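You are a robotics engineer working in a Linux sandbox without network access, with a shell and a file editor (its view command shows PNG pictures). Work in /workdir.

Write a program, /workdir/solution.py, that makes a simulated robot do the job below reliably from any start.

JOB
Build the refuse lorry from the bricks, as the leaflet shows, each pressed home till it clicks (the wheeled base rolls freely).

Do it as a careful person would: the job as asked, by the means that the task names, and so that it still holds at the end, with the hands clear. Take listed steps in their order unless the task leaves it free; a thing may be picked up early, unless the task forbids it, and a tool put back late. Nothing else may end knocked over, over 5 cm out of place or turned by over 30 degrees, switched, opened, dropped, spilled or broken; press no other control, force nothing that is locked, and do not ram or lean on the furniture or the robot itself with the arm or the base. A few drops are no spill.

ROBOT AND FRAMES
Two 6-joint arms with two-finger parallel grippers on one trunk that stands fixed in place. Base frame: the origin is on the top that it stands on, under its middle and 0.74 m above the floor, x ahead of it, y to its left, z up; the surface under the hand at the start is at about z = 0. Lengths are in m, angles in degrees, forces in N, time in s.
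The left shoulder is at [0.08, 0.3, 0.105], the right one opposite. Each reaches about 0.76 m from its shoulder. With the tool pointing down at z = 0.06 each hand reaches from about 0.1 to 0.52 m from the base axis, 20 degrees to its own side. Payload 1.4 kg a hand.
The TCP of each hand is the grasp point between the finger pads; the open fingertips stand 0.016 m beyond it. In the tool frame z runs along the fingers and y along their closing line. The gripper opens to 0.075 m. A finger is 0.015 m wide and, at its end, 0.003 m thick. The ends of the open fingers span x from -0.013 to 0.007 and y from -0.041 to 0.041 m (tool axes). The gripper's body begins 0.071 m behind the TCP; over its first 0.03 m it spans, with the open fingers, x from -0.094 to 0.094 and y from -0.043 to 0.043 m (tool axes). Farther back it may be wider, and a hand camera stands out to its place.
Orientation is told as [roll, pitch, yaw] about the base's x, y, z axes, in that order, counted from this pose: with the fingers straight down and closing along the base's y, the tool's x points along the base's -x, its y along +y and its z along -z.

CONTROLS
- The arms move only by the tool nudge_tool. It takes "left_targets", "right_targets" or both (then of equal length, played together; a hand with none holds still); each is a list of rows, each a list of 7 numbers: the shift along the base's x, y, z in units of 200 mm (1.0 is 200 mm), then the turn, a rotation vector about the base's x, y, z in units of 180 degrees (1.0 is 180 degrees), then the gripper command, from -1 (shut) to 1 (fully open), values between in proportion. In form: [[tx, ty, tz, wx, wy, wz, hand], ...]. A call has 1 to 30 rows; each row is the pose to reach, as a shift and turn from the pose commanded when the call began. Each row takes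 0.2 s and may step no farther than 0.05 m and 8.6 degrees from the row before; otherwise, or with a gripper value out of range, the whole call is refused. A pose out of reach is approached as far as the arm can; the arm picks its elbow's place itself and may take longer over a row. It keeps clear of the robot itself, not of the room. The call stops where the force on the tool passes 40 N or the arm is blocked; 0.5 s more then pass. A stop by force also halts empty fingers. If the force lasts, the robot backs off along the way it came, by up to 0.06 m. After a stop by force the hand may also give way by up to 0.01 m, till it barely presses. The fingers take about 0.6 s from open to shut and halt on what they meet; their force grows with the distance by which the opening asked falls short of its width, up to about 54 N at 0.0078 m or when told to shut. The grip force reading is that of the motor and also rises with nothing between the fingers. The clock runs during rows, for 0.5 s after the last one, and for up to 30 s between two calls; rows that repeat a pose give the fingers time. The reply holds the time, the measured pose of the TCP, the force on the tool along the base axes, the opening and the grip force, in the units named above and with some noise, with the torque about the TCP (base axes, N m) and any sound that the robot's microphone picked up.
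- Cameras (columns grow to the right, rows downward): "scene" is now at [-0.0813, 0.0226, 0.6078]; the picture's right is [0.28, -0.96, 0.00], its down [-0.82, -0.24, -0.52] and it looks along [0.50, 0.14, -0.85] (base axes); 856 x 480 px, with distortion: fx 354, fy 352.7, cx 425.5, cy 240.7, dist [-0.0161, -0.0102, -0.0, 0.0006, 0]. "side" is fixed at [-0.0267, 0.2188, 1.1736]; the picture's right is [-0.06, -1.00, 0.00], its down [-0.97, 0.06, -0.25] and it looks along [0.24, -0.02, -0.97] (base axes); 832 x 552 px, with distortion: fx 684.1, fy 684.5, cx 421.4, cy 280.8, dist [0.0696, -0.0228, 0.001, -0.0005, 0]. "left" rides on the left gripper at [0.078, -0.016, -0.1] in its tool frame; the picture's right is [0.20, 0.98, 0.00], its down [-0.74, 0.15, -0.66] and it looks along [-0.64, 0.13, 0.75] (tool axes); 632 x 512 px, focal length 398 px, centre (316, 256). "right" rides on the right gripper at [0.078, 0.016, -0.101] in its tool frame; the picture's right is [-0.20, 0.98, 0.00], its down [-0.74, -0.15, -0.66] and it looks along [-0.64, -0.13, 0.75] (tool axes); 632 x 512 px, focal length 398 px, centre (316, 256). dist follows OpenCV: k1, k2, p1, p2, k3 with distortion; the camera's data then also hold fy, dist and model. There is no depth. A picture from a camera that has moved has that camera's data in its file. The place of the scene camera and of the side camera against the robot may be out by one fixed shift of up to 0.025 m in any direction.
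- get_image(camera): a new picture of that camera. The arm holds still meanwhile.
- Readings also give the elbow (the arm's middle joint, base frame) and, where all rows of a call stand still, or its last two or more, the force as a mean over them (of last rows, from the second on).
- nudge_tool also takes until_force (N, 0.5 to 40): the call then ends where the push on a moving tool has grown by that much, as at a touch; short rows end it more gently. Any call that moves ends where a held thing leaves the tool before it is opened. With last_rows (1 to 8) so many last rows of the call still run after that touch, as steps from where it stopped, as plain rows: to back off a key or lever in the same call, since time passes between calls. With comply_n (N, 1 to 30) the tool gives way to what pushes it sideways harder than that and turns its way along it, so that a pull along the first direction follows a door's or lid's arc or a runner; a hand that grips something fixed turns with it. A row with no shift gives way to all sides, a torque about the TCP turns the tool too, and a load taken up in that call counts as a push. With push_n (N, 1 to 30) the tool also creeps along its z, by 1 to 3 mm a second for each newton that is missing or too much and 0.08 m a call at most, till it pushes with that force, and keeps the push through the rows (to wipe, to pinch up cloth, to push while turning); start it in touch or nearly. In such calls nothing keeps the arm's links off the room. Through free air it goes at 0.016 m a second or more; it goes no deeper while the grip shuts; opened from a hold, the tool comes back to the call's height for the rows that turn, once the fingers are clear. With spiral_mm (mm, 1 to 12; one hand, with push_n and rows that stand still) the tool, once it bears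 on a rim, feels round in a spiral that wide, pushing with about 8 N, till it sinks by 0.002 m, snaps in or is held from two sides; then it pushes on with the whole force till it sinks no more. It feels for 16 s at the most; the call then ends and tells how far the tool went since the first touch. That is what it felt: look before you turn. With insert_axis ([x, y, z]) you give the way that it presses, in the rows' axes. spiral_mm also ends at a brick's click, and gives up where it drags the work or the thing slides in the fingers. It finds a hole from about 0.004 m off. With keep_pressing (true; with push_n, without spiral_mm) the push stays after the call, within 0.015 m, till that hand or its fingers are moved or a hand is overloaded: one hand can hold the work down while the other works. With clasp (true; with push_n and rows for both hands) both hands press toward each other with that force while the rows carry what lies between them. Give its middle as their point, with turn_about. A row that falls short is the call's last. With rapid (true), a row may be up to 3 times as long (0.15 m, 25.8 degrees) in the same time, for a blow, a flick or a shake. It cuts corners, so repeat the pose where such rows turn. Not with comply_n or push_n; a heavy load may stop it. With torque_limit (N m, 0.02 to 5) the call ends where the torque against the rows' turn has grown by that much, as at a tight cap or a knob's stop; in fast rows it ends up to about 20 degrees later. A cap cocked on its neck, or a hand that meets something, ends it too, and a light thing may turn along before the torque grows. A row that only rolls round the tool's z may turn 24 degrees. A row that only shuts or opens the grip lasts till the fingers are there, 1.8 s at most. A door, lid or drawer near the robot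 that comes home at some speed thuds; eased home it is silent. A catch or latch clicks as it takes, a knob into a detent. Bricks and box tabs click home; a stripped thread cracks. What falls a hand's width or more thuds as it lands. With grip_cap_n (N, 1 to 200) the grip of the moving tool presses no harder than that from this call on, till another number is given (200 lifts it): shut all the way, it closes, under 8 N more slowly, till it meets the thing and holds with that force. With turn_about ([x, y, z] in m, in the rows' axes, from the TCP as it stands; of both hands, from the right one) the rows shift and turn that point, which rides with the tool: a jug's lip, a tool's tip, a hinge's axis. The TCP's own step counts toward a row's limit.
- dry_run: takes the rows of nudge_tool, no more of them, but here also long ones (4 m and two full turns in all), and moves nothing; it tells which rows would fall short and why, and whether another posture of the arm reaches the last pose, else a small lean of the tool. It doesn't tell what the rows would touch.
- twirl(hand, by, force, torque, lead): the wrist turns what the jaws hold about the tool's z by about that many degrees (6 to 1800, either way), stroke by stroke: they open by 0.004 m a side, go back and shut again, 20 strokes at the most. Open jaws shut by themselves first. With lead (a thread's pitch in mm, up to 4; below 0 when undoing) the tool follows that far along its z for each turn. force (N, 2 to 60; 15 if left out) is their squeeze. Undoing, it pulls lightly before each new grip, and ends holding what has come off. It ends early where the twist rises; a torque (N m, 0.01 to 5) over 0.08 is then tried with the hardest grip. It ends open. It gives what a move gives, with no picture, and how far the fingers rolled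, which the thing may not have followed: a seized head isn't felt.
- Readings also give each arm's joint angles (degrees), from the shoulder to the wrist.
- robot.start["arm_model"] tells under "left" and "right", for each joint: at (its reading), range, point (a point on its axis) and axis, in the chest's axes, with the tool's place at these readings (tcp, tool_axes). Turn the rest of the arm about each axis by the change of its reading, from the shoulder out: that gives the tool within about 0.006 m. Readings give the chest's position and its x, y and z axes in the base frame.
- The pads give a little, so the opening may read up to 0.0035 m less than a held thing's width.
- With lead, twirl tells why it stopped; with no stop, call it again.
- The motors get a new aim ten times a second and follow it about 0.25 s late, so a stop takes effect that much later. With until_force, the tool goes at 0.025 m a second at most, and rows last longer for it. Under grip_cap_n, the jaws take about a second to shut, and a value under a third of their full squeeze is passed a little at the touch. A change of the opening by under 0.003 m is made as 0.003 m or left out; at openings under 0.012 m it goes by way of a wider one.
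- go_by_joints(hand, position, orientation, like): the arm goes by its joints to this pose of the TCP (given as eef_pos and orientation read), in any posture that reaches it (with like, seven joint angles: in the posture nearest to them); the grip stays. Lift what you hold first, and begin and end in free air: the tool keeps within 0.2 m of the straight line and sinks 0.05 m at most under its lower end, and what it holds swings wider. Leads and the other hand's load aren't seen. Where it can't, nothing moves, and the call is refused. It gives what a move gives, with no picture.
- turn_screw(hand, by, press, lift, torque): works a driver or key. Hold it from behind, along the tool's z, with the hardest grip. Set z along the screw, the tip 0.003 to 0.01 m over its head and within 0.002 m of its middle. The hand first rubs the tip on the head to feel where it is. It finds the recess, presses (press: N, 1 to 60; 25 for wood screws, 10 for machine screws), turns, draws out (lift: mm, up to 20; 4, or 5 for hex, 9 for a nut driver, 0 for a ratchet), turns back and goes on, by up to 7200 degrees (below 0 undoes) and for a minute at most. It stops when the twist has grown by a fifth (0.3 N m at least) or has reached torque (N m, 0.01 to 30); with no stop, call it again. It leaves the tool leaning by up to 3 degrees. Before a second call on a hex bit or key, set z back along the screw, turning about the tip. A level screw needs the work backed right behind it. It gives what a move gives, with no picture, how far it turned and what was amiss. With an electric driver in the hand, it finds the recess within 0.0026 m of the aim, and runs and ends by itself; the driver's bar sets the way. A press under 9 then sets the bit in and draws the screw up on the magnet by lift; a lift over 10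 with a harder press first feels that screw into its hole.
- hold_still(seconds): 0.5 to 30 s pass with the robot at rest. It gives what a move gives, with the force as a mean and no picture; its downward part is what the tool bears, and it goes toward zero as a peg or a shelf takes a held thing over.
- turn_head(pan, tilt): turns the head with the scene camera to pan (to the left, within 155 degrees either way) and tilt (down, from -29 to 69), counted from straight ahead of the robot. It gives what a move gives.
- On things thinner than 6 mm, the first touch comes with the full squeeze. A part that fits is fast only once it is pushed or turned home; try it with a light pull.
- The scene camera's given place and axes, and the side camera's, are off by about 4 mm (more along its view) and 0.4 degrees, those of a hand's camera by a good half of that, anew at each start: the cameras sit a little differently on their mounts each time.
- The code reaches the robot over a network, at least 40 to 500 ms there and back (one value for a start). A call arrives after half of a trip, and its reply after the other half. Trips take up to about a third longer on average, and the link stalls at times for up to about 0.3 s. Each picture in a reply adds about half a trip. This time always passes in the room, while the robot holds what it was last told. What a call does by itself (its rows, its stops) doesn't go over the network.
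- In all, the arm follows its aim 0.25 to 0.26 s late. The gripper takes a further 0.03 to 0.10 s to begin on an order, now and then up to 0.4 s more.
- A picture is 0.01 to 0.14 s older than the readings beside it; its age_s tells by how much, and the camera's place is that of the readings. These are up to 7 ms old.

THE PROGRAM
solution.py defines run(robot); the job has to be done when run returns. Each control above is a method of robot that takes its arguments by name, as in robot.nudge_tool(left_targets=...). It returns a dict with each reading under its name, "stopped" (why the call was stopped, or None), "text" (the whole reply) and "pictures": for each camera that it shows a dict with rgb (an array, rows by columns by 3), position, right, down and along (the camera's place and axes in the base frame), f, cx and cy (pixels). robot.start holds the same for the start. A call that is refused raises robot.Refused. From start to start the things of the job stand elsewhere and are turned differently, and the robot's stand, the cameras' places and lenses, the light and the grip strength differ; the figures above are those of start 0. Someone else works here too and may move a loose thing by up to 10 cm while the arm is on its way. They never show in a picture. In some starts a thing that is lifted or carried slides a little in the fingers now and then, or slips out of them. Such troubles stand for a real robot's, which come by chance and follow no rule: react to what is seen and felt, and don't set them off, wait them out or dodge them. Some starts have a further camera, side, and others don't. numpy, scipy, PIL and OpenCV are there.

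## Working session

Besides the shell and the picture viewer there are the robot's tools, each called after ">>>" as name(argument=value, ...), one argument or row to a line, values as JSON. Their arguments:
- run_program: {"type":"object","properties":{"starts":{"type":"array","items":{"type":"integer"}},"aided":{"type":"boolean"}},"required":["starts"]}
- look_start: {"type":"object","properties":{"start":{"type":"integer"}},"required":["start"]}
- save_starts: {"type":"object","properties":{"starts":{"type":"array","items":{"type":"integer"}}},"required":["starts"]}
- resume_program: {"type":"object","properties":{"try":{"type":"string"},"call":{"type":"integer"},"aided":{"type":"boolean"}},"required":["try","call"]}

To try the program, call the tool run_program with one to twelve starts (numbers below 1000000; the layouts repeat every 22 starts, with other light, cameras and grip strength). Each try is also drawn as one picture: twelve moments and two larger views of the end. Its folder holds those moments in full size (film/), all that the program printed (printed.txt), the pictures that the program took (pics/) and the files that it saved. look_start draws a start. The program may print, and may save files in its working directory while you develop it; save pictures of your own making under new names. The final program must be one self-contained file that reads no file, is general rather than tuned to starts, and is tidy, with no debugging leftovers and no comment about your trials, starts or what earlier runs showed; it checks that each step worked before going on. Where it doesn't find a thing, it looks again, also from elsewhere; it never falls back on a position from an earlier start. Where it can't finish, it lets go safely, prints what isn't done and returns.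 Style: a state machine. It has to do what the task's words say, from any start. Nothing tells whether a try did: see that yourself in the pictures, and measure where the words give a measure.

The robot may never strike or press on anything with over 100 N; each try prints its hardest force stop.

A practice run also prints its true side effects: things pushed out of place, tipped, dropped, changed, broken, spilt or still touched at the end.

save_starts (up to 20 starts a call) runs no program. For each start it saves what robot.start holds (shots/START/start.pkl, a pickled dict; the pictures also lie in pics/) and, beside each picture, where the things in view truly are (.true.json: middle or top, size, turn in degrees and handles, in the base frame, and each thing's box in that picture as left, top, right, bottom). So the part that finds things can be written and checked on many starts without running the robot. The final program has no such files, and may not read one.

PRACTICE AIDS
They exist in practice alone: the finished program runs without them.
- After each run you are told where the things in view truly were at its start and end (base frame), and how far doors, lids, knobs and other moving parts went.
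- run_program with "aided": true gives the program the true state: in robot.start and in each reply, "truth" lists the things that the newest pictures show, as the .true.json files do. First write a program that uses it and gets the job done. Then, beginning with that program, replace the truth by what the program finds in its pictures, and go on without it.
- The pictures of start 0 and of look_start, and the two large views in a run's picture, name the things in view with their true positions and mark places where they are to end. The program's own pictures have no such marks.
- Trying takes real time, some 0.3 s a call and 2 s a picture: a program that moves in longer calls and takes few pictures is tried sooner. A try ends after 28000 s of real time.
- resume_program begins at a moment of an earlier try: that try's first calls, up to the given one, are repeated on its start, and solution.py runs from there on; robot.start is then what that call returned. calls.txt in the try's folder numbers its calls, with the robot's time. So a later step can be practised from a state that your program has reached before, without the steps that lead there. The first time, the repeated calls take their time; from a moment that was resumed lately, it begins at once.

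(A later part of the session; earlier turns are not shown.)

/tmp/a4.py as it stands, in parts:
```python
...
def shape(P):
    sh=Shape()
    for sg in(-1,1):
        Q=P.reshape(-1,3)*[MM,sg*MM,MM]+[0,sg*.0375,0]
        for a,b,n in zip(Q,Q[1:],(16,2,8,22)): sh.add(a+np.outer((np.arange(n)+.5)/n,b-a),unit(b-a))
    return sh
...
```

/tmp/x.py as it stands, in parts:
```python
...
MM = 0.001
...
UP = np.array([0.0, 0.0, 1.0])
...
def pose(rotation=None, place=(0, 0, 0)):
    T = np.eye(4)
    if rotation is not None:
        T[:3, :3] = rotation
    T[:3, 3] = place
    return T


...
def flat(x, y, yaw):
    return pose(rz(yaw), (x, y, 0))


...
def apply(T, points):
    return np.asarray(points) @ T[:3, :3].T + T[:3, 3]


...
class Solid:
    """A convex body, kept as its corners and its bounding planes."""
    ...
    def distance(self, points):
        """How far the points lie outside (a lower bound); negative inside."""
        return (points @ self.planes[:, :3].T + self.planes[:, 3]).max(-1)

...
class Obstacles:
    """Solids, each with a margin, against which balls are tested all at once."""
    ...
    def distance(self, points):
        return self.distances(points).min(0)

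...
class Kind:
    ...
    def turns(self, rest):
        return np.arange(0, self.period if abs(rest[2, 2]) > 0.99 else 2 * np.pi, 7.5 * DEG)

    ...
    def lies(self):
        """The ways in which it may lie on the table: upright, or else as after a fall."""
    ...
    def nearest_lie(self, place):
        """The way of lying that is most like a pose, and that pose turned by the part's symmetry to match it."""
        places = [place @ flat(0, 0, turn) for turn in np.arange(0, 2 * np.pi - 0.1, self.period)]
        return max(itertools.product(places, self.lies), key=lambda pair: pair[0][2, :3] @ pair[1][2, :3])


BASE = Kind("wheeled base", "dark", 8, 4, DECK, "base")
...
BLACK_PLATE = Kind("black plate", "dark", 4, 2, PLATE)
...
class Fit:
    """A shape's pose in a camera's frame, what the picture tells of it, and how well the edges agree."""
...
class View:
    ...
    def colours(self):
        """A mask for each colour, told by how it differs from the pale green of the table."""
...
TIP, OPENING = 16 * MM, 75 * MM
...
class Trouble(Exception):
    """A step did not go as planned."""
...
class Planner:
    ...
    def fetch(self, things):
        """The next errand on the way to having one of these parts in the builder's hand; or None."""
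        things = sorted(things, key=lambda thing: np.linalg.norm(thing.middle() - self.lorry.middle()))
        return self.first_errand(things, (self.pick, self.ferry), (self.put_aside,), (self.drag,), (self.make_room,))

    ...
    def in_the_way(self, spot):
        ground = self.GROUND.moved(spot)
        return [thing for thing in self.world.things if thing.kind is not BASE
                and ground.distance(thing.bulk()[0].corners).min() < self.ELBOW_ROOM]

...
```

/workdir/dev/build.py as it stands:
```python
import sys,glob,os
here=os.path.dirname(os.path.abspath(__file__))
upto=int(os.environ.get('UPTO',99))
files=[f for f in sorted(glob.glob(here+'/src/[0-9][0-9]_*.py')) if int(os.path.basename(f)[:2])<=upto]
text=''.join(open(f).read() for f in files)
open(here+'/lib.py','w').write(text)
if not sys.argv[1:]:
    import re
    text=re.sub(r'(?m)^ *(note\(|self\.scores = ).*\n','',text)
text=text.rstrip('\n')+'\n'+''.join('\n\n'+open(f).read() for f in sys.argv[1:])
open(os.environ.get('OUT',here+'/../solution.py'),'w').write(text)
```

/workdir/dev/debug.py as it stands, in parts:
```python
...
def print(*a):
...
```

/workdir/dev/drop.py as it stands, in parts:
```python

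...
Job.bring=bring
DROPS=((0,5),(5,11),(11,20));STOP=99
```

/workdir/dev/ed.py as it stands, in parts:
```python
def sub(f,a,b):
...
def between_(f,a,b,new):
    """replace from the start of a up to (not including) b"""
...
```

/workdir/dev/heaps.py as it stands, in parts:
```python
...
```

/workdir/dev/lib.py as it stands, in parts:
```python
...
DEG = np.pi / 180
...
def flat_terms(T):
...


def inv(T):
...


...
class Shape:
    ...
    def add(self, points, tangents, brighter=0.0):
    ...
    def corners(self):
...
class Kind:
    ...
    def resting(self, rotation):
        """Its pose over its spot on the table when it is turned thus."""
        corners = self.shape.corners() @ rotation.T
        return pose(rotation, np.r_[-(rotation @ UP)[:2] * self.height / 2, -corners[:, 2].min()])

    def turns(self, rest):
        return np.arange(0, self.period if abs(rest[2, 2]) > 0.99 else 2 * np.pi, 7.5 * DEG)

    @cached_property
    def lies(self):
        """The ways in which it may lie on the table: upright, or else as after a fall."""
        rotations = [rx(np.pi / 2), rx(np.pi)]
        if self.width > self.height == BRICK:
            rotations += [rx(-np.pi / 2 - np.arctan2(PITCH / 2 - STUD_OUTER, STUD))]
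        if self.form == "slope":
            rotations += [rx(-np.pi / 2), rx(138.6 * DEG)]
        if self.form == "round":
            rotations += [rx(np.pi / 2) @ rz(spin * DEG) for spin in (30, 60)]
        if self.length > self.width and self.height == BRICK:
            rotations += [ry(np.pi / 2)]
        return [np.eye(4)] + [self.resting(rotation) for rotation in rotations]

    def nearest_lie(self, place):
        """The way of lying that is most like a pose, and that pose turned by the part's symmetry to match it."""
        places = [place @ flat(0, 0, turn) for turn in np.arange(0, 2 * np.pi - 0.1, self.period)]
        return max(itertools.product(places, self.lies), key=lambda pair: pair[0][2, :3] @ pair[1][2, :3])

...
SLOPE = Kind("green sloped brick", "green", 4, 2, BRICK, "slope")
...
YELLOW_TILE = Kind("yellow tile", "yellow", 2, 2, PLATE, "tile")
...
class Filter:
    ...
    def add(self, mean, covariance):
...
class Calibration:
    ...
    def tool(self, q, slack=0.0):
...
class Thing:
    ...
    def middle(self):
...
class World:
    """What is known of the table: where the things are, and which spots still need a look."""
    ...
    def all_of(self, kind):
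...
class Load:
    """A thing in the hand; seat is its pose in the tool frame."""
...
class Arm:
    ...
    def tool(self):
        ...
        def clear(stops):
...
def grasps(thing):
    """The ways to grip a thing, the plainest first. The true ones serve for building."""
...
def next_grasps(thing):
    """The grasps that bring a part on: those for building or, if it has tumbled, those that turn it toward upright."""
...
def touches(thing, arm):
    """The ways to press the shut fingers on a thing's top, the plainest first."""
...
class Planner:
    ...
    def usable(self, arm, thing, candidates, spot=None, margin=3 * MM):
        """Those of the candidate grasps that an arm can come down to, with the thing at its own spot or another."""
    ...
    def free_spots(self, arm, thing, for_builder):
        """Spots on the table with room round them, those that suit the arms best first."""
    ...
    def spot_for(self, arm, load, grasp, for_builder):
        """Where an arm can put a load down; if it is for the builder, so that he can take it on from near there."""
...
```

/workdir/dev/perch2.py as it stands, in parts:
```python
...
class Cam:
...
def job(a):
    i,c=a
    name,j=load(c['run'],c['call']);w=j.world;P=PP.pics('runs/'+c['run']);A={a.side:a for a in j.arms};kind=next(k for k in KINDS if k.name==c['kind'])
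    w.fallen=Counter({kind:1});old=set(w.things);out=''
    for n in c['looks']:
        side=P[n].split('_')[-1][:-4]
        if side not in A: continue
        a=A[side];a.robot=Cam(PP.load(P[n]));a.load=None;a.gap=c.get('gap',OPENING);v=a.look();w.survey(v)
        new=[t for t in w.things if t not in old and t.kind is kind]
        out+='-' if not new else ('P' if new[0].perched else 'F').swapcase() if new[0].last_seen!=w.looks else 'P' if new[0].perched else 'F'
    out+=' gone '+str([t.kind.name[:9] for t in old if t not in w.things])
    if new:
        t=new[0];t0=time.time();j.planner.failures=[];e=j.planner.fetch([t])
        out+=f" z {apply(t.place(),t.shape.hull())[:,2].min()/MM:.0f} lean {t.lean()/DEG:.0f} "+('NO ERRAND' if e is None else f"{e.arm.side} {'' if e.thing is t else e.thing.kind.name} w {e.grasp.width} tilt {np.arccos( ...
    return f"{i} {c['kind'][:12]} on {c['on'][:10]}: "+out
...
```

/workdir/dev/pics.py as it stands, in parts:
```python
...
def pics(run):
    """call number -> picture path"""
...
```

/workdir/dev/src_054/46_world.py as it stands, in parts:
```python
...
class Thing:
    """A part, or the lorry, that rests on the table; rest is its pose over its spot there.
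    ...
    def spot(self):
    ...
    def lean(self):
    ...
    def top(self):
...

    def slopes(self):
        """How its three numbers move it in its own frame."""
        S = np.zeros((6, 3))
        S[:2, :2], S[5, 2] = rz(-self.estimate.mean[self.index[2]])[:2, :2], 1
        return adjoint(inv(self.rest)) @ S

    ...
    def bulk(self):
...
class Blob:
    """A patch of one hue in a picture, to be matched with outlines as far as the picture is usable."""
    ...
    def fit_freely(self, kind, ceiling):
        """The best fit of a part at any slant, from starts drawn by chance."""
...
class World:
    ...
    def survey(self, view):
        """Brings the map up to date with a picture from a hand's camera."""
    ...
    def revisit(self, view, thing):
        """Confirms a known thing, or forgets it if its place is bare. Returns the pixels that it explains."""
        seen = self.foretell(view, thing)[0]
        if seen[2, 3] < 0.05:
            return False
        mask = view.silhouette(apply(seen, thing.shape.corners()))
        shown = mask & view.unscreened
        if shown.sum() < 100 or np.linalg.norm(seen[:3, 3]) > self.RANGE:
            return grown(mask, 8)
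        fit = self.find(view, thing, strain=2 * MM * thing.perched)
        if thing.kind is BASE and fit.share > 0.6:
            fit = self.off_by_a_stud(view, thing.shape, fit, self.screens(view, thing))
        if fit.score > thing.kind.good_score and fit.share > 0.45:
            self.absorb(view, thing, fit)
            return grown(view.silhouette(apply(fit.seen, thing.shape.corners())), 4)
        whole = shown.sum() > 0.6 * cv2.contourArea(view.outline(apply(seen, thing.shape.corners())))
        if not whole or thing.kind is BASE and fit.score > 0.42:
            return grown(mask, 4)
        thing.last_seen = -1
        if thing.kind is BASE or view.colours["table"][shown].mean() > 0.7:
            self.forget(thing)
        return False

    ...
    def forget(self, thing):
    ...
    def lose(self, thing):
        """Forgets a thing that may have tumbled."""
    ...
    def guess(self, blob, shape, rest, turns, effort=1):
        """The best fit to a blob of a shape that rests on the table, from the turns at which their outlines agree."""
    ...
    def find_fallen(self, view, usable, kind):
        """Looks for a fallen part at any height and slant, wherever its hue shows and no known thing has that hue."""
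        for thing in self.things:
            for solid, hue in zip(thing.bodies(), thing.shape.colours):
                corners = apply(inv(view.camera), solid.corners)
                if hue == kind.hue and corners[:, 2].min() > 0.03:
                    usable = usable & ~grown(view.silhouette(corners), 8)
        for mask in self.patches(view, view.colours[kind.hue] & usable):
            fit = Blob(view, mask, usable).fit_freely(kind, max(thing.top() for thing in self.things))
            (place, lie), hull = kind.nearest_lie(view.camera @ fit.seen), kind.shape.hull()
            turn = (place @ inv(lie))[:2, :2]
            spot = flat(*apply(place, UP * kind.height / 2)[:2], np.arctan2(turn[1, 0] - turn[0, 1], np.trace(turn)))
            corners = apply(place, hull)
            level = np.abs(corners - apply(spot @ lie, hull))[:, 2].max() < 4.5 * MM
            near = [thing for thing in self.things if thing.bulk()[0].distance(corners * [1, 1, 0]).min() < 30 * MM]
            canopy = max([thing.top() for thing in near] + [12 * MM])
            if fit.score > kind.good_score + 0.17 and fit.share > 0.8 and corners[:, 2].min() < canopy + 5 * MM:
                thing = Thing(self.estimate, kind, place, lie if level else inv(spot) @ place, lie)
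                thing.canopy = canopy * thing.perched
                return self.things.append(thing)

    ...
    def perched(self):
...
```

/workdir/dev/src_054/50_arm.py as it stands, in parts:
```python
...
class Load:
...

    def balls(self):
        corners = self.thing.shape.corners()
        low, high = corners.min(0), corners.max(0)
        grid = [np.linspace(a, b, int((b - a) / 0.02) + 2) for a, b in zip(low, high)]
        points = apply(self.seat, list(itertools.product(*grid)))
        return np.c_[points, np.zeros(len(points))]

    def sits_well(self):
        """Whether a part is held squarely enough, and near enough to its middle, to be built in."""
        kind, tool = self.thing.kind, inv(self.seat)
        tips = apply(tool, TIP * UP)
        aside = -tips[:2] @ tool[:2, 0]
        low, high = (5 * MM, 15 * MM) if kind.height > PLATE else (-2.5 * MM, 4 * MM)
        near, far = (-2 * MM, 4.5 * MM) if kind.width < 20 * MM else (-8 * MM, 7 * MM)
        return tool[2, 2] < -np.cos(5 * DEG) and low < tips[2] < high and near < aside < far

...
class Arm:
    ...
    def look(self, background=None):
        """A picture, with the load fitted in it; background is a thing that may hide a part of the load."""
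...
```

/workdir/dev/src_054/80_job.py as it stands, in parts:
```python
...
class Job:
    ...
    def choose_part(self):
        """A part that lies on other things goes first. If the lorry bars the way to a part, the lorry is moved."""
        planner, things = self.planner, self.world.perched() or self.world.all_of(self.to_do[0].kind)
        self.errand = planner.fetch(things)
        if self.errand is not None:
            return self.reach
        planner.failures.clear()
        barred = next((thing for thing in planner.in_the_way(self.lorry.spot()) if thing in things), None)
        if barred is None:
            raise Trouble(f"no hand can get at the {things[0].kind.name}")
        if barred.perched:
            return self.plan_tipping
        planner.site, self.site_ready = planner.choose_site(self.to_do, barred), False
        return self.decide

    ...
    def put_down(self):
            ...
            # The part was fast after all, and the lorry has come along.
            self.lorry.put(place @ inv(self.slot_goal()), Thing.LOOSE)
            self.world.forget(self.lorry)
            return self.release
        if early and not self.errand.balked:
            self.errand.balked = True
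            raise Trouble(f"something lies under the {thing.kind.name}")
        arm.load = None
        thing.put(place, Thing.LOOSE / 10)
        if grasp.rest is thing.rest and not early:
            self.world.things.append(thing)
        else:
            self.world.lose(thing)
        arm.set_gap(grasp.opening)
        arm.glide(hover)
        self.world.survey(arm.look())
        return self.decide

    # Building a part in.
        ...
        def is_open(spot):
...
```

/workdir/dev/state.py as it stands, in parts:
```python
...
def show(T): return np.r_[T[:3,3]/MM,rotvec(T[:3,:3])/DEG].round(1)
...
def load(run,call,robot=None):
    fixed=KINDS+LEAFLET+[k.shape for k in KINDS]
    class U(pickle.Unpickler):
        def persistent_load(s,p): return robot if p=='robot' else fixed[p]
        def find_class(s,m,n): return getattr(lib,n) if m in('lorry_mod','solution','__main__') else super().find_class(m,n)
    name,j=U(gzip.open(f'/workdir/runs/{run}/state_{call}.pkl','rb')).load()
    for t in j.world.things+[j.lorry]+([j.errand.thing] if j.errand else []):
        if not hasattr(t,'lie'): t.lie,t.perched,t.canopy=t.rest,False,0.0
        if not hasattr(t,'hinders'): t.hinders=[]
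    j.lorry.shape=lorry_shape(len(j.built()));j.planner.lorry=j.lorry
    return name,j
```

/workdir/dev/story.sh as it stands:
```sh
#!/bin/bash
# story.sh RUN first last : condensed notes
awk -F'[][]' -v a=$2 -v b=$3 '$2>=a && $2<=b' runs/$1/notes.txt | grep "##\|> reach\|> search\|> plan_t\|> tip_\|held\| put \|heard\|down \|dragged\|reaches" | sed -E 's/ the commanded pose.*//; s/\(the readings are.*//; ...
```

View /workdir/dev/t.png

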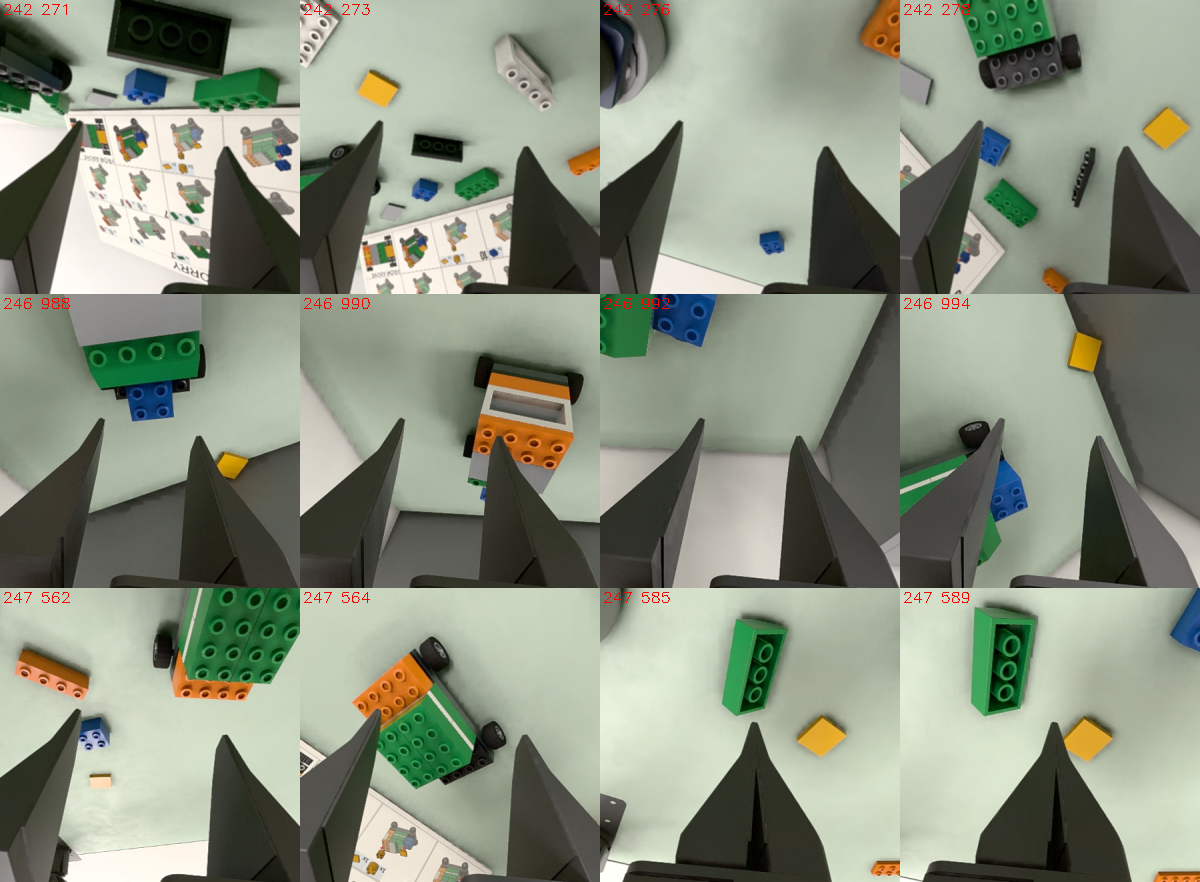

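```bash
cd /workdir && export OMP_NUM_THREADS=1 && cat > /tmp/f.py <<'E'
import sys;sys.path.insert(0,'/workdir/dev')
from state import *
import time
name,j=load('054_start247',599);p=j.planner;p.failures.clear();t=j.world.all_of(SLOPE)[0];arm=p.builder
for wary in (World.WARY,0):
    j.world.wary=wary
    for nm,G in (('next',next_grasps(t)),('plain',grasps(t))):
        U=list(p.usable(arm,t,G));print(wary,nm,len(U))
        for g in U[:10]:
            t0=time.time();L=Load(t,inv(g.tool)@t.rest)
            put=g.rest@inv(L.seat)
            s=p.spot_for(arm,L,g,False);print('  ',g.width,'tilt',round(np.arccos(-g.tool[2,2])/DEG),'put',show(put),'lean',round(np.arccos(g.rest[2,2])/DEG),round(g.rest[2,1],2),None if s is None else flat_terms(s),round(time.time()-t0,1))
print(len(p.free_spots(arm,t,False)),np.array(p.free_spots(arm,t,False))[:,:2].round(2).tolist())
name,j=load('054_start246',994);p=j.planner;t=j.world.all_of(YELLOW_TILE)[0];arm=p.builder;j.world.wary=0
print(t.middle(),len(list(p.usable(arm,t,touches(t,arm)))));print([s.corners.round(2).min(0).tolist()+s.corners.round(2).max(0).tolist() for s in j.world.room.fixtures])
E
python3 /tmp/f.py; dev/story.sh 054_start247 566 582
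```

```text
0.012 next 0
0.012 plain 18
   0.064 tilt 16 put [   0.     4.4   26.3  118.7 -118.7   16.7] lean 139 0.66 None 0.2
   0.064 tilt 24 put [   0.     6.5   26.5  114.  -114.    24.2] lean 139 0.66 None 0.2
   0.064 tilt 24 put [  0.    6.5  26.5 114.  114.  -24.2] lean 139 0.66 None 0.2
   0.064 tilt 32 put [  0.    8.5  26.3 109.2 109.2 -31.3] lean 139 0.66 None 0.2
   0.064 tilt 8 put [   0.    12.6   25.8  123.1 -123.1    8.6] lean 139 0.66 None 0.2
   0.064 tilt 40 put [  0.   10.3  25.8 104.1 104.1 -37.9] lean 139 0.66 None 0.2
   0.064 tilt 16 put [  -0.    -5.9   26.3  118.7 -118.7   16.7] lean 139 0.66 None 0.2
   0.064 tilt 16 put [   0.    14.8   26.3  118.7 -118.7   16.7] lean 139 0.66 None 0.2
   0.064 tilt 16 put [  0.   14.8  26.3 118.7 118.7 -16.7] lean 139 0.66 None 0.2
   0.064 tilt 24 put [  -0.    -3.8   26.5  114.  -114.    24.2] lean 139 0.66 None 0.2
0 next 4
   0.064 tilt 8 put [  0.   12.8  27.5  99.8 -99.8  43. ] lean 100 0.98 None 0.1
   0.064 tilt 8 put [  0.    4.8  33.9  99.8 -99.8  43. ] lean 100 0.98 None 0.1
   0.064 tilt 8 put [  0.   20.9  21.   99.8  99.8 -43. ] lean 100 0.98 None 0.2
   0.064 tilt 16 put [  0.    6.8  33.   94.4  94.4 -48.7] lean 100 0.98 None 0.2
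0 plain 23
   0.064 tilt 8 put [   0.     2.2   25.8  123.1 -123.1    8.6] lean 139 0.66 None 0.2
   0.064 tilt 16 put [   0.     4.4   26.3  118.7 -118.7   16.7] lean 139 0.66 None 0.2
   0.064 tilt 16 put [  0.    4.4  26.3 118.7 118.7 -16.7] lean 139 0.66 None 0.2
   0.064 tilt 24 put [   0.     6.5   26.5  114.  -114.    24.2] lean 139 0.66 None 0.2
   0.064 tilt 24 put [  0.    6.5  26.5 114.  114.  -24.2] lean 139 0.66 None 0.2
   0.064 tilt 32 put [  0.    8.5  26.3 109.2 109.2 -31.3] lean 139 0.66 None 0.2
   0.064 tilt 8 put [  -0.    -8.1   25.8  123.1 -123.1    8.6] lean 139 0.66 None 0.2
   0.064 tilt 8 put [   0.    12.6   25.8  123.1 -123.1    8.6] lean 139 0.66 None 0.2
   0.064 tilt 40 put [  0.   10.3  25.8 104.1 104.1 -37.9] lean 139 0.66 None 0.2
   0.064 tilt 8 put [  0.   12.6  25.8 123.1 123.1  -8.6] lean 139 0.66 None 0.2
25 [[0.12, -0.02], [0.15, -0.0], [0.15, -0.03], [0.12, 0.01], [0.16, 0.03], [0.1, -0.05], [0.18, -0.0], [0.13, -0.06], [0.13, 0.04], [0.16, 0.06], [0.1, -0.08], [0.1, 0.04], [0.34, 0.06], [0.25, 0.03], [0.19, 0.04], [0.25, 0.55], [0.18, -0.03], [0.21, 0.58], [0.13, -0.09], [0.16, -0.06], [0.18, 0.6], [0.12, 0.61], [0.13, 0.07], [0.33, 0.01], [0.28, 0.03]]
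[-0.05  0.59  0.  ] 0
[[-2.0, 0.0, -2.0, -0.06, 2.0, 0.22], [0.77, -2.0, -2.0, 2.0, 2.0, 2.0], [-2.0, 0.84, -2.0, 2.0, 2.0, 2.0], [0.55, -0.01, 0.0, 0.86, 0.43, 0.26]]
[566] > reach left green sloped brick [ 0.18 0.25 32.81] tilt 24 w 0.064 to [ 0.15 -0. -74.18]
[572] down [ 2.6 -0.7 1.1 0.4 0.6 0.1] [ 0.1 -0.2 0.9]
[575] held 0.0626 0.9 [ 0. -1.9 -0.6 0.5 -0.4 0.1]
[575] > put_down 48
[579] put [-1.1 -1.7 -0.4 0.5 -0. -0.2] [1.9 0.6 6.6]
[582] > reach left green sloped brick [ 0.15 0. -74.86] tilt 0 w 0.0 to [ 0.19 0.01 -74.86]
```

```bash
cd /workdir && export OMP_NUM_THREADS=1 && python3 - <<'E'
import sys;sys.path.insert(0,'dev')
from ed import *
A='dev/src/50_arm.py'
between_(A,'''    def balls(self):
        corners = self.thing.shape.corners()''','''    def sits_well(self):''','''    @cached_property
    def points(self):
        hull = self.thing.shape.hull()
        steps = [np.linspace(a, b, int((b - a) / 0.02) + 2) for a, b in zip(hull.min(0), hull.max(0))]
        grid = np.array(list(itertools.product(*steps)))
        return grid if self.thing.kind is BASE else np.r_[hull, grid[Solid(hull).distance(grid) < 0.1 * MM]]

    def balls(self):
        return np.c_[apply(self.seat, self.points), np.zeros(len(self.points))]

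''')
W='dev/src/46_world.py'
sub(W,'''            fit = Blob(view, mask, usable).fit_freely(kind, max(thing.top() for thing in self.things))
''','''            blob = Blob(view, mask, usable)
            fits = [self.guess(blob, kind.shape, lie, kind.turns(lie)) for lie in kind.lies]
            fit = max(fits + [blob.fit_freely(kind, max(thing.top() for thing in self.things))], key=Fit.evidence)
''')
sub(W,'''if thing.kind is BASE or view.colours["table"][shown].mean() > 0.7:''','''if thing.kind is BASE or thing.perched or view.colours["table"][shown].mean() > 0.7:''')
J='dev/src/80_job.py'
sub(J,'''        if barred is None:
            raise Trouble(f"no hand''','''        if barred is None:
            self.world.lose(things[0])
            raise Trouble(f"no hand''')
E
cat > /tmp/f.py <<'E'
import sys;sys.path.insert(0,'/workdir/dev')
from perch2 import *
name,j=load('054_start247',599);p=j.planner;p.failures.clear();t=j.world.all_of(SLOPE)[0]
e=p.fetch([t]);print(e.arm.side,e.grasp.width,round(np.arccos(e.grasp.rest[2,2])/DEG),flat_terms(e.spot))
name,j=load('054_start242',324);w=j.world;P=PP.pics('runs/054_start242');w.forget(w.perched()[0])
for n in (271,273,276,278):
    a=j.arms[0];a.robot=Cam(PP.load(P[n]));a.load=None;a.gap=OPENING;w.survey(a.look());print(n,[(t.perched,round(t.lean()/DEG),t.middle()) for t in w.all_of(BLACK_PLATE)])
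E
OUT=/tmp/x.py python3 dev/build.py; python3 /tmp/f.py; python3 dev/perch2.py | cut -c1-120 | grep -v "FFFFF\|PPPPP gone \[\] z .* lean [01] " ; python3 dev/perch2.py l | cut -c1-120 
```

```text
left 0.064 139 [ 0.18 -0.   -1.2 ]
271 [(False, 0, array([ 0.42, -0.24,  0.  ]))]
273 [(False, 0, array([ 0.42, -0.24,  0.  ]))]
276 [(False, 0, array([ 0.42, -0.24,  0.  ]))]
278 [(False, 0, array([ 0.42, -0.24,  0.  ])), (True, 97, array([0.36, 0.38, 0.  ]))]
2 black plate on blue 2x2 b: -PP-- gone []
3 orange 1x4 b on window fra: FFFfF gone [] z 0 lean 90 left  w 0.064 tilt 48 roll 0 tips 9 0s
7 green 2x4 br on yellow rou: PPPPP gone [] z -0 lean 33 left  w 0.032 tilt 33 roll -0 tips 24 0s
8 blue 2x2 bri on grey tile: P gone [] z 6 lean 0 left  w 0.032 tilt 0 roll 0 tips 14 0s
9 blue 2x2 bri on window fra: FFFFf gone [] z 0 lean 180 left  w 0.032 tilt 16 roll 0 tips 9 0s
10 green 2x4 br on white plat: PPPPP gone [] z 0 lean 17 left  w 0.032 tilt 17 roll 7 tips 19 0s
11 white plate on orange 1x4: PPPPP gone [] z 0 lean 31 left  w 0.064 tilt 31 roll -19 tips 18 0s
13 green 2x4 br on green 2x4 : -PpPP gone [] z 0 lean 17 left  w 0.032 tilt 17 roll 7 tips 19 0s
18 orange 1x4 b on green 2x4 : -FFFF gone [] z 0 lean 90 left  w 0.064 tilt 0 roll 0 tips 9 0s
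19 black plate on green slop: PPP gone [] z 0 lean 23 left  w 0.032 tilt 15 roll -1 tips 14 0s
21 orange 1x4 b on green 2x4 : PPPPP gone [] z 1 lean 33 left  w 0.016 tilt 9 roll 5 tips 13 0s
22 green 2x4 br on white plat: PPP gone [] z 1 lean 21 left  w 0.064 tilt 21 roll 0 tips 15 0s
26 green 2x4 br on yellow til: PPPP gone [] z 1 lean 7 left  w 0.032 tilt 7 roll -0 tips 14 0s
0 green 2x4 br on lorry0: PPPpppp gone [] z 37 lean 0 left  w 0.064 tilt 0 roll -0 tips 46 0s
1 white plate on lorry5: ------- gone []
2 black plate on lorry2: ------- gone []
3 green 2x4 br on lorry8: ---F gone [] z 0 lean 90 left  w 0.0 tilt 15 roll 0 tips 32 0s
4 orange 1x4 b on lorry12: ---PPPP gone [] z 100 lean 2 left  w 0.016 tilt 16 roll 2 tips 109 0s
5 orange 2x4 b on lorry4: PPPpppp gone [] z 42 lean 1 left  w 0.064 tilt 1 roll 1 tips 51 0s
6 green 2x4 br on lorry7: F gone [] z 0 lean 180 left  w 0.064 tilt 48 roll 0 tips 9 0s
7 orange plate on lorry15: -F gone [] z 0 lean 0 left  w 0.064 tilt 8 roll 0 tips 2 0s
8 orange 2x4 b on lorry4: PPppppp gone [] z 55 lean 0 left  w 0.064 tilt 0 roll 0 tips 64 0s
9 white plate on lorry6: PPPP gone [] z 42 lean 0 left  w 0.064 tilt 0 roll -0 tips 44 0s
10 blue 2x2 bri on lorry16: F gone [] z 0 lean 90 left  w 0.0 tilt 0 roll 0 tips 32 0s
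11 green 2x4 br on lorry1: F gone [] z 0 lean 0 left  w 0.064 tilt 16 roll 0 tips 9 0s
12 green 2x4 br on lorry10: -F gone ['orange pl'] z 0 lean 180 left orange 1x4 brick w 0.016 tilt 40 roll 0 tips 9 2s
13 blue 2x2 bri on lorry16: --F gone [] z 0 lean 0 left  w 0.032 tilt 0 roll 0 tips 9 0s
14 green 2x4 br on lorry0: PPPpppp gone [] z 37 lean 1 left  w 0.064 tilt 1 roll 1 tips 46 0s
15 orange 2x4 b on lorry4: PPppppp gone [] z 39 lean 36 left  w 0.064 tilt 36 roll -1 tips 55 0s
16 white plate on lorry5: F gone [] z 0 lean 180 left  w 0.032 tilt 16 roll 0 tips 2 0s
17 grey tile on lorry14: -Ffff gone [] z 0 lean 180 left  w 0.064 tilt 40 roll 0 tips 1 0s
18 orange 2x4 b on lorry4: -PPpppp gone [] z -0 lean 20 right  w 0.064 tilt 12 roll 0 tips 14 0s
```

```bash
cd /workdir && export OMP_NUM_THREADS=1 && cat > /tmp/f.py <<'E'
import sys;sys.path.insert(0,'/workdir/dev')
from perch2 import *
og=World.guess
def guess(s,blob,shape,rest,turns,effort=1):
    f=og(s,blob,shape,rest,turns,effort)
    if shape is BLACK_PLATE.shape and f.count: print('   guess',round(rest[2,2],1),round(f.score,2),round(f.share,2),f.count,show(blob.view.camera@f.seen))
    return f
World.guess=guess
of=Blob.fit_freely
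def ff(s,kind,ceil):
    f=of(s,kind,ceil);print('   free',kind.name,round(f.score,2),round(f.share,2),f.count,show(s.view.camera@f.seen));return f
Blob.fit_freely=ff
name,j=load('054_start242',324);w=j.world;P=PP.pics('runs/054_start242');w.forget(w.perched()[0])
for n in (271,273,278):
    a=j.arms[0];a.robot=Cam(PP.load(P[n]));a.load=None;a.gap=OPENING;v=a.look();w.survey(v);print(n,v.camera[:3,3],[(t.perched,round(t.lean()/DEG),t.middle()) for t in w.all_of(BLACK_PLATE)])
name,j=load('054_start247',599);p=j.planner;p.failures.clear();t=j.world.all_of(SLOPE)[0];arm=p.builder
G=next_grasps(t)
for g in G[:40:3]: print(g.width,'tilt',round(np.arccos(-g.tool[2,2])/DEG),show(g.tool),'put',round(np.arccos(-(g.rest@inv(t.rest)@g.tool)[2,2])/DEG),round(np.arccos(g.rest[2,2])/DEG),round(g.rest[2,1],2))
E
python3 /tmp/f.py
```

```text
   free black plate 0.0 0.0 0 [ 357.4  394.3    3.6   -9.8   40.7 -127.8]
271 [0.25 0.48 0.09] [(False, 0, array([ 0.42, -0.24,  0.  ]))]
273 [0.17 0.54 0.23] [(False, 0, array([ 0.42, -0.24,  0.  ]))]
   guess 0.0 0.56 1.0 343 [366.9 390.6  15.5  84.5  36.6  36.5]
   free black plate 0.69 1.0 605 [362.4 384.8  36.   77.8  59.   14. ]
278 [0.28 0.26 0.27] [(False, 0, array([ 0.42, -0.24,  0.  ])), (True, 97, array([0.36, 0.38, 0.  ]))]
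0.064 tilt 0 [   0.    -0.    25.  -127.3 -127.3    0. ] put 49 90 1.0
0.064 tilt 16 [  -0.    -4.4   26.3 -118.7  118.7   16.7] put 33 90 1.0
0.064 tilt 24 [  -0.    -6.5   26.5 -114.  -114.   -24.2] put 25 90 1.0
0.064 tilt 0 [   0.    10.4   25.  -127.3 -127.3    0. ] put 49 90 1.0
0.064 tilt 40 [  -0.   -10.3   25.8 -104.1  104.1   37.9] put 9 90 1.0
0.064 tilt 8 [   0.     8.1   25.8 -123.1 -123.1   -8.6] put 41 90 1.0
0.064 tilt 48 [ -0.  -11.9  24.9 -98.9  98.9  44. ] put 1 90 1.0
0.064 tilt 16 [   0.     5.9   26.3 -118.7 -118.7  -16.7] put 33 90 1.0
0.064 tilt 24 [  -0.   -16.9   26.5 -114.   114.    24.2] put 25 90 1.0
0.064 tilt 24 [  -0.   -16.9   26.5 -114.  -114.   -24.2] put 25 90 1.0
0.064 tilt 32 [   0.     1.9   26.3 -109.2 -109.2  -31.3] put 17 90 1.0
0.064 tilt 40 [   0.     0.1   25.8 -104.1  104.1   37.9] put 9 90 1.0
0.064 tilt 48 [ -0.  -22.2  24.9 -98.9  98.9  44. ] put 1 90 1.0
0.064 tilt 48 [ -0.  -22.2  24.9 -98.9 -98.9 -44. ] put 1 90 1.0
```

```bash
cd /workdir && export OMP_NUM_THREADS=1 && python3 - <<'E'
import sys;sys.path.insert(0,'dev')
from ed import *
W='dev/src/46_world.py'
sub(W,'''    def slopes(self):
        """How its three numbers''','''    def lay(self, place):
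        """Notes that the part has been turned over, and let go about in this pose."""
        place, self.lie = self.kind.nearest_lie(place)
        self.rest, self.perched, self.canopy = self.lie, False, 0.0
        self.put(place, self.LOOSE / 10)

    def slopes(self):
        """How its three numbers''')
J='dev/src/80_job.py'
sub(J,'''        thing.put(place, Thing.LOOSE / 10)
        if grasp.rest is thing.rest and not early:
            self.world.things.append(thing)
        else:
            self.world.lose(thing)
''','''        self.world.things.append(thing)
        if grasp.rest is thing.rest:
            thing.put(place, Thing.LOOSE / 10)
        else:
            thing.lay(place)
        if early:
            self.world.lose(thing)
''')
E
grep -n "fallen" dev/src/*.py | cut -c1-170
cat > dev/bench2.py <<'E'
"""offline: drop a part in each lie at random spots of saved states; does the chain of errands end with a pick?"""
import sys;sys.path.insert(0,'/workdir/dev')
from state import *
import glob,time
from multiprocessing import Pool
cv2.setNumThreads(1)
S=[]
for r in sorted(glob.glob('/workdir/runs/049_*')+glob.glob('/workdir/runs/054_*')):
    c=sorted(int(f.split('_')[-1][:-4]) for f in glob.glob(r+'/state_*.pkl'));S+=[(r.split('/')[-1],k) for k in c[1::9]]
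def case(i):
    r=np.random.default_rng(i)
    while True:
        run,c=S[r.integers(len(S))];name,j=load(run,c)
        if name=='inspect' and j.to_do and j.world.lost_lorry is None: break
    w,p=j.world,j.planner;p.failures=[];j.unchecked=False;j.errand=None;p.site=j.lorry.spot()
    for a in j.arms: a.load=None;a.gap=OPENING
    kind=j.to_do[0].kind;w.things=[t for t in w.things if t.kind is not kind];li=r.integers(len(kind.lies));lie=kind.lies[li]
    for _ in range(999):
        x=j.lorry.middle()+np.r_[r.normal(0,.1,2),0];T=flat(*x[:2],r.uniform(0,6.3));P=apply(T@lie,kind.shape.points[::10])*[1,1,0]+3*MM*UP
        O=Obstacles(([s for t in w.things for s in t.bulk()]+w.room.fixtures+w.room.plates+w.room.mast,0))
        if O.distance(P).min()>2*MM and w.room.is_open(P,3*MM).all(): break
    t=Thing(w.estimate,kind,T@lie,lie,lie);w.things.append(t);log=[];t0=time.time()
    for step in range(14):
        w.wary=World.WARY;e=p.fetch([t])
        if e is None: log.append('BARRED' if t in p.in_the_way(j.lorry.spot()) else 'NONE');break
        if e.spot is None: log.append('ok');break
        th=e.thing;log.append(('o' if th is not t else 'd' if not e.grasp.width else 't' if e.grasp.rest is not th.rest else 'f'))
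        if e.grasp.width: th.taken_from.append(th.middle())
        else: p.failures.append((e.arm.side,th.spot()@e.grasp.tool))
        place=flat(*r.normal(0,1.5*MM,2),0)@e.spot@flat(0,0,r.normal(0,.02))@e.grasp.rest
        if e.grasp.rest is th.rest: th.put(place,Thing.LOOSE/10)
        else: th.lay(place)
    return i,run,c,kind.name,round(np.arccos(lie[2,2])/DEG),x[:2].round(2),''.join(log),round(time.time()-t0)
if __name__=='__main__':
    with Pool(2) as P: R=P.map(case,range(int(sys.argv[1]),int(sys.argv[2])),1)
    for r in R:
        if not r[6].endswith('ok') or len(r[6])>8: print(*r)
    print(Counter(r[6] for r in R).most_common(12),len(R))
E
OUT=/tmp/x.py python3 dev/build.py; time python3 dev/bench2.py 0 200
```

```text
dev/src/46_world.py:8:    A part that has fallen on to other things is perched; lie is then how it would rest on the bare table.
dev/src/46_world.py:151:        self.base_found, self.lost_lorry, self.fallen = False, None, Counter()
dev/src/46_world.py:233:            if self.fallen[kind] and self.lost_lorry is None:
dev/src/46_world.py:234:                self.find_fallen(view, usable, kind)
dev/src/46_world.py:302:        self.fallen[thing.kind] += thing.kind is not BASE
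dev/src/46_world.py:328:                   for kind in kinds for rest in kind.lies[:None if self.fallen[kind] else 1]]
dev/src/46_world.py:367:    def find_fallen(self, view, usable, kind):
dev/src/46_world.py:368:        """Looks for a fallen part at any height and slant, wherever its hue shows and no known thing has that hue."""
dev/src/80_job.py:69:                self.world.fallen.update(self.world.missing())
dev/src/80_job.py:492:            world.fallen[slot.kind] += 1
dev/src/80_job.py:553:            print(f"The {thing.kind.name} has fallen.")
dev/src/80_job.py:572:        """A fallen part that is not on the table may lie on the lorry, which is therefore taken up."""
5 054_start241 92 green 2x4 brick 90 [0.53 0.23] dBARRED 1
10 054_start247 119 green 2x4 brick 90 [0.31 0.26] oBARRED 1
36 049_start137 463 green 2x4 brick 90 [0.37 0.35] oBARRED 1
39 049_start141 787 blue 2x2 brick 0 [0.28 0.26] BARRED 1
74 054_start245 981 blue 2x2 brick 90 [0.43 0.24] BARRED 1
86 054_start247 119 green 2x4 brick 128 [0.31 0.28] BARRED 1
95 049_start125 98 green 2x4 brick 90 [ 0.39 -0.1 ] ddoooBARRED 3
104 054_start241 865 orange 1x4 brick 90 [0.24 0.51] oBARRED 1
113 049_start127 622 window frame 180 [0.13 0.37] NONE 1
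131 054_start240 644 window frame 0 [0.47 0.27] BARRED 1
197 054_start246 715 orange 1x4 brick 90 [0.2  0.67] BARRED 0
[('ftok', 29), ('tftok', 25), ('tok', 21), ('fok', 20), ('fttok', 19), ('ttok', 18), ('ok', 17), ('ftftok', 10), ('dftok', 7), ('BARRED', 5), ('ftfok', 5), ('oBARRED', 3)] 200
real	0m36.553s
user	1m11.717s
sys	0m0.301s
```

```bash
cd /workdir && export OMP_NUM_THREADS=1 && python3 - <<'E'
import sys;sys.path.insert(0,'dev')
from ed import *
W='dev/src/46_world.py'
sub(W,"self.base_found, self.lost_lorry, self.fallen = False, None, Counter()","self.base_found, self.lost_lorry, self.fallen = False, None, set()")
sub(W,"if self.fallen[kind] and self.lost_lorry is None:","if kind in self.fallen and kind is not BASE and self.lost_lorry is None:")
sub(W,"        self.fallen[thing.kind] += thing.kind is not BASE\n","        self.fallen.add(thing.kind)\n")
sub(W,"for rest in kind.lies[:None if self.fallen[kind] else 1]]","for rest in (kind.lies if kind in self.fallen else kind.lies[:1])]")
sub('dev/src/80_job.py',"world.fallen[slot.kind] += 1","world.fallen.add(slot.kind)")
sub('dev/state.py',"    j.lorry.shape=lorry_shape","    j.world.fallen=set(+j.world.fallen) if isinstance(j.world.fallen,Counter) else j.world.fallen\n    j.lorry.shape=lorry_shape")
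sub('dev/perch2.py',"w.fallen=Counter({kind:1})","w.fallen={kind}")
sub('dev/drop.py',"DROPS=((0,5),(5,11),(11,20));STOP=99","DROPS=((0,2),(2,4),(4,6),(6,8),(8,10));STOP=11")
E
grep -n "lose(" dev/src/*.py | cut -c1-140; grep -n "base_found" dev/src/*.py | cut -c1-170
```

```text
dev/src/46_world.py:299:    def lose(self, thing):
dev/src/80_job.py:127:            self.world.lose(things[0])
dev/src/80_job.py:178:            self.world.lose(thing)
dev/src/80_job.py:299:            self.world.lose(thing)
dev/src/80_job.py:555:            self.world.lose(thing)
dev/src/80_job.py:585:            self.world.lose(thing)
dev/src/46_world.py:151:        self.base_found, self.lost_lorry, self.fallen = False, None, set()
dev/src/46_world.py:295:        if thing.kind is BASE and self.base_found:
dev/src/46_world.py:326:        kinds = [kind for kind in KINDS if kind.colour == colour and self.stock[kind] and not (kind is BASE and self.base_found)]
dev/src/80_job.py:77:        self.world.base_found = True
```

```bash
cd /workdir && python3 dev/build.py dev/debug.py dev/drop.py && rm -rf dev/src_054 && cp -r dev/src dev/src_055
```

```text
(no output)
```

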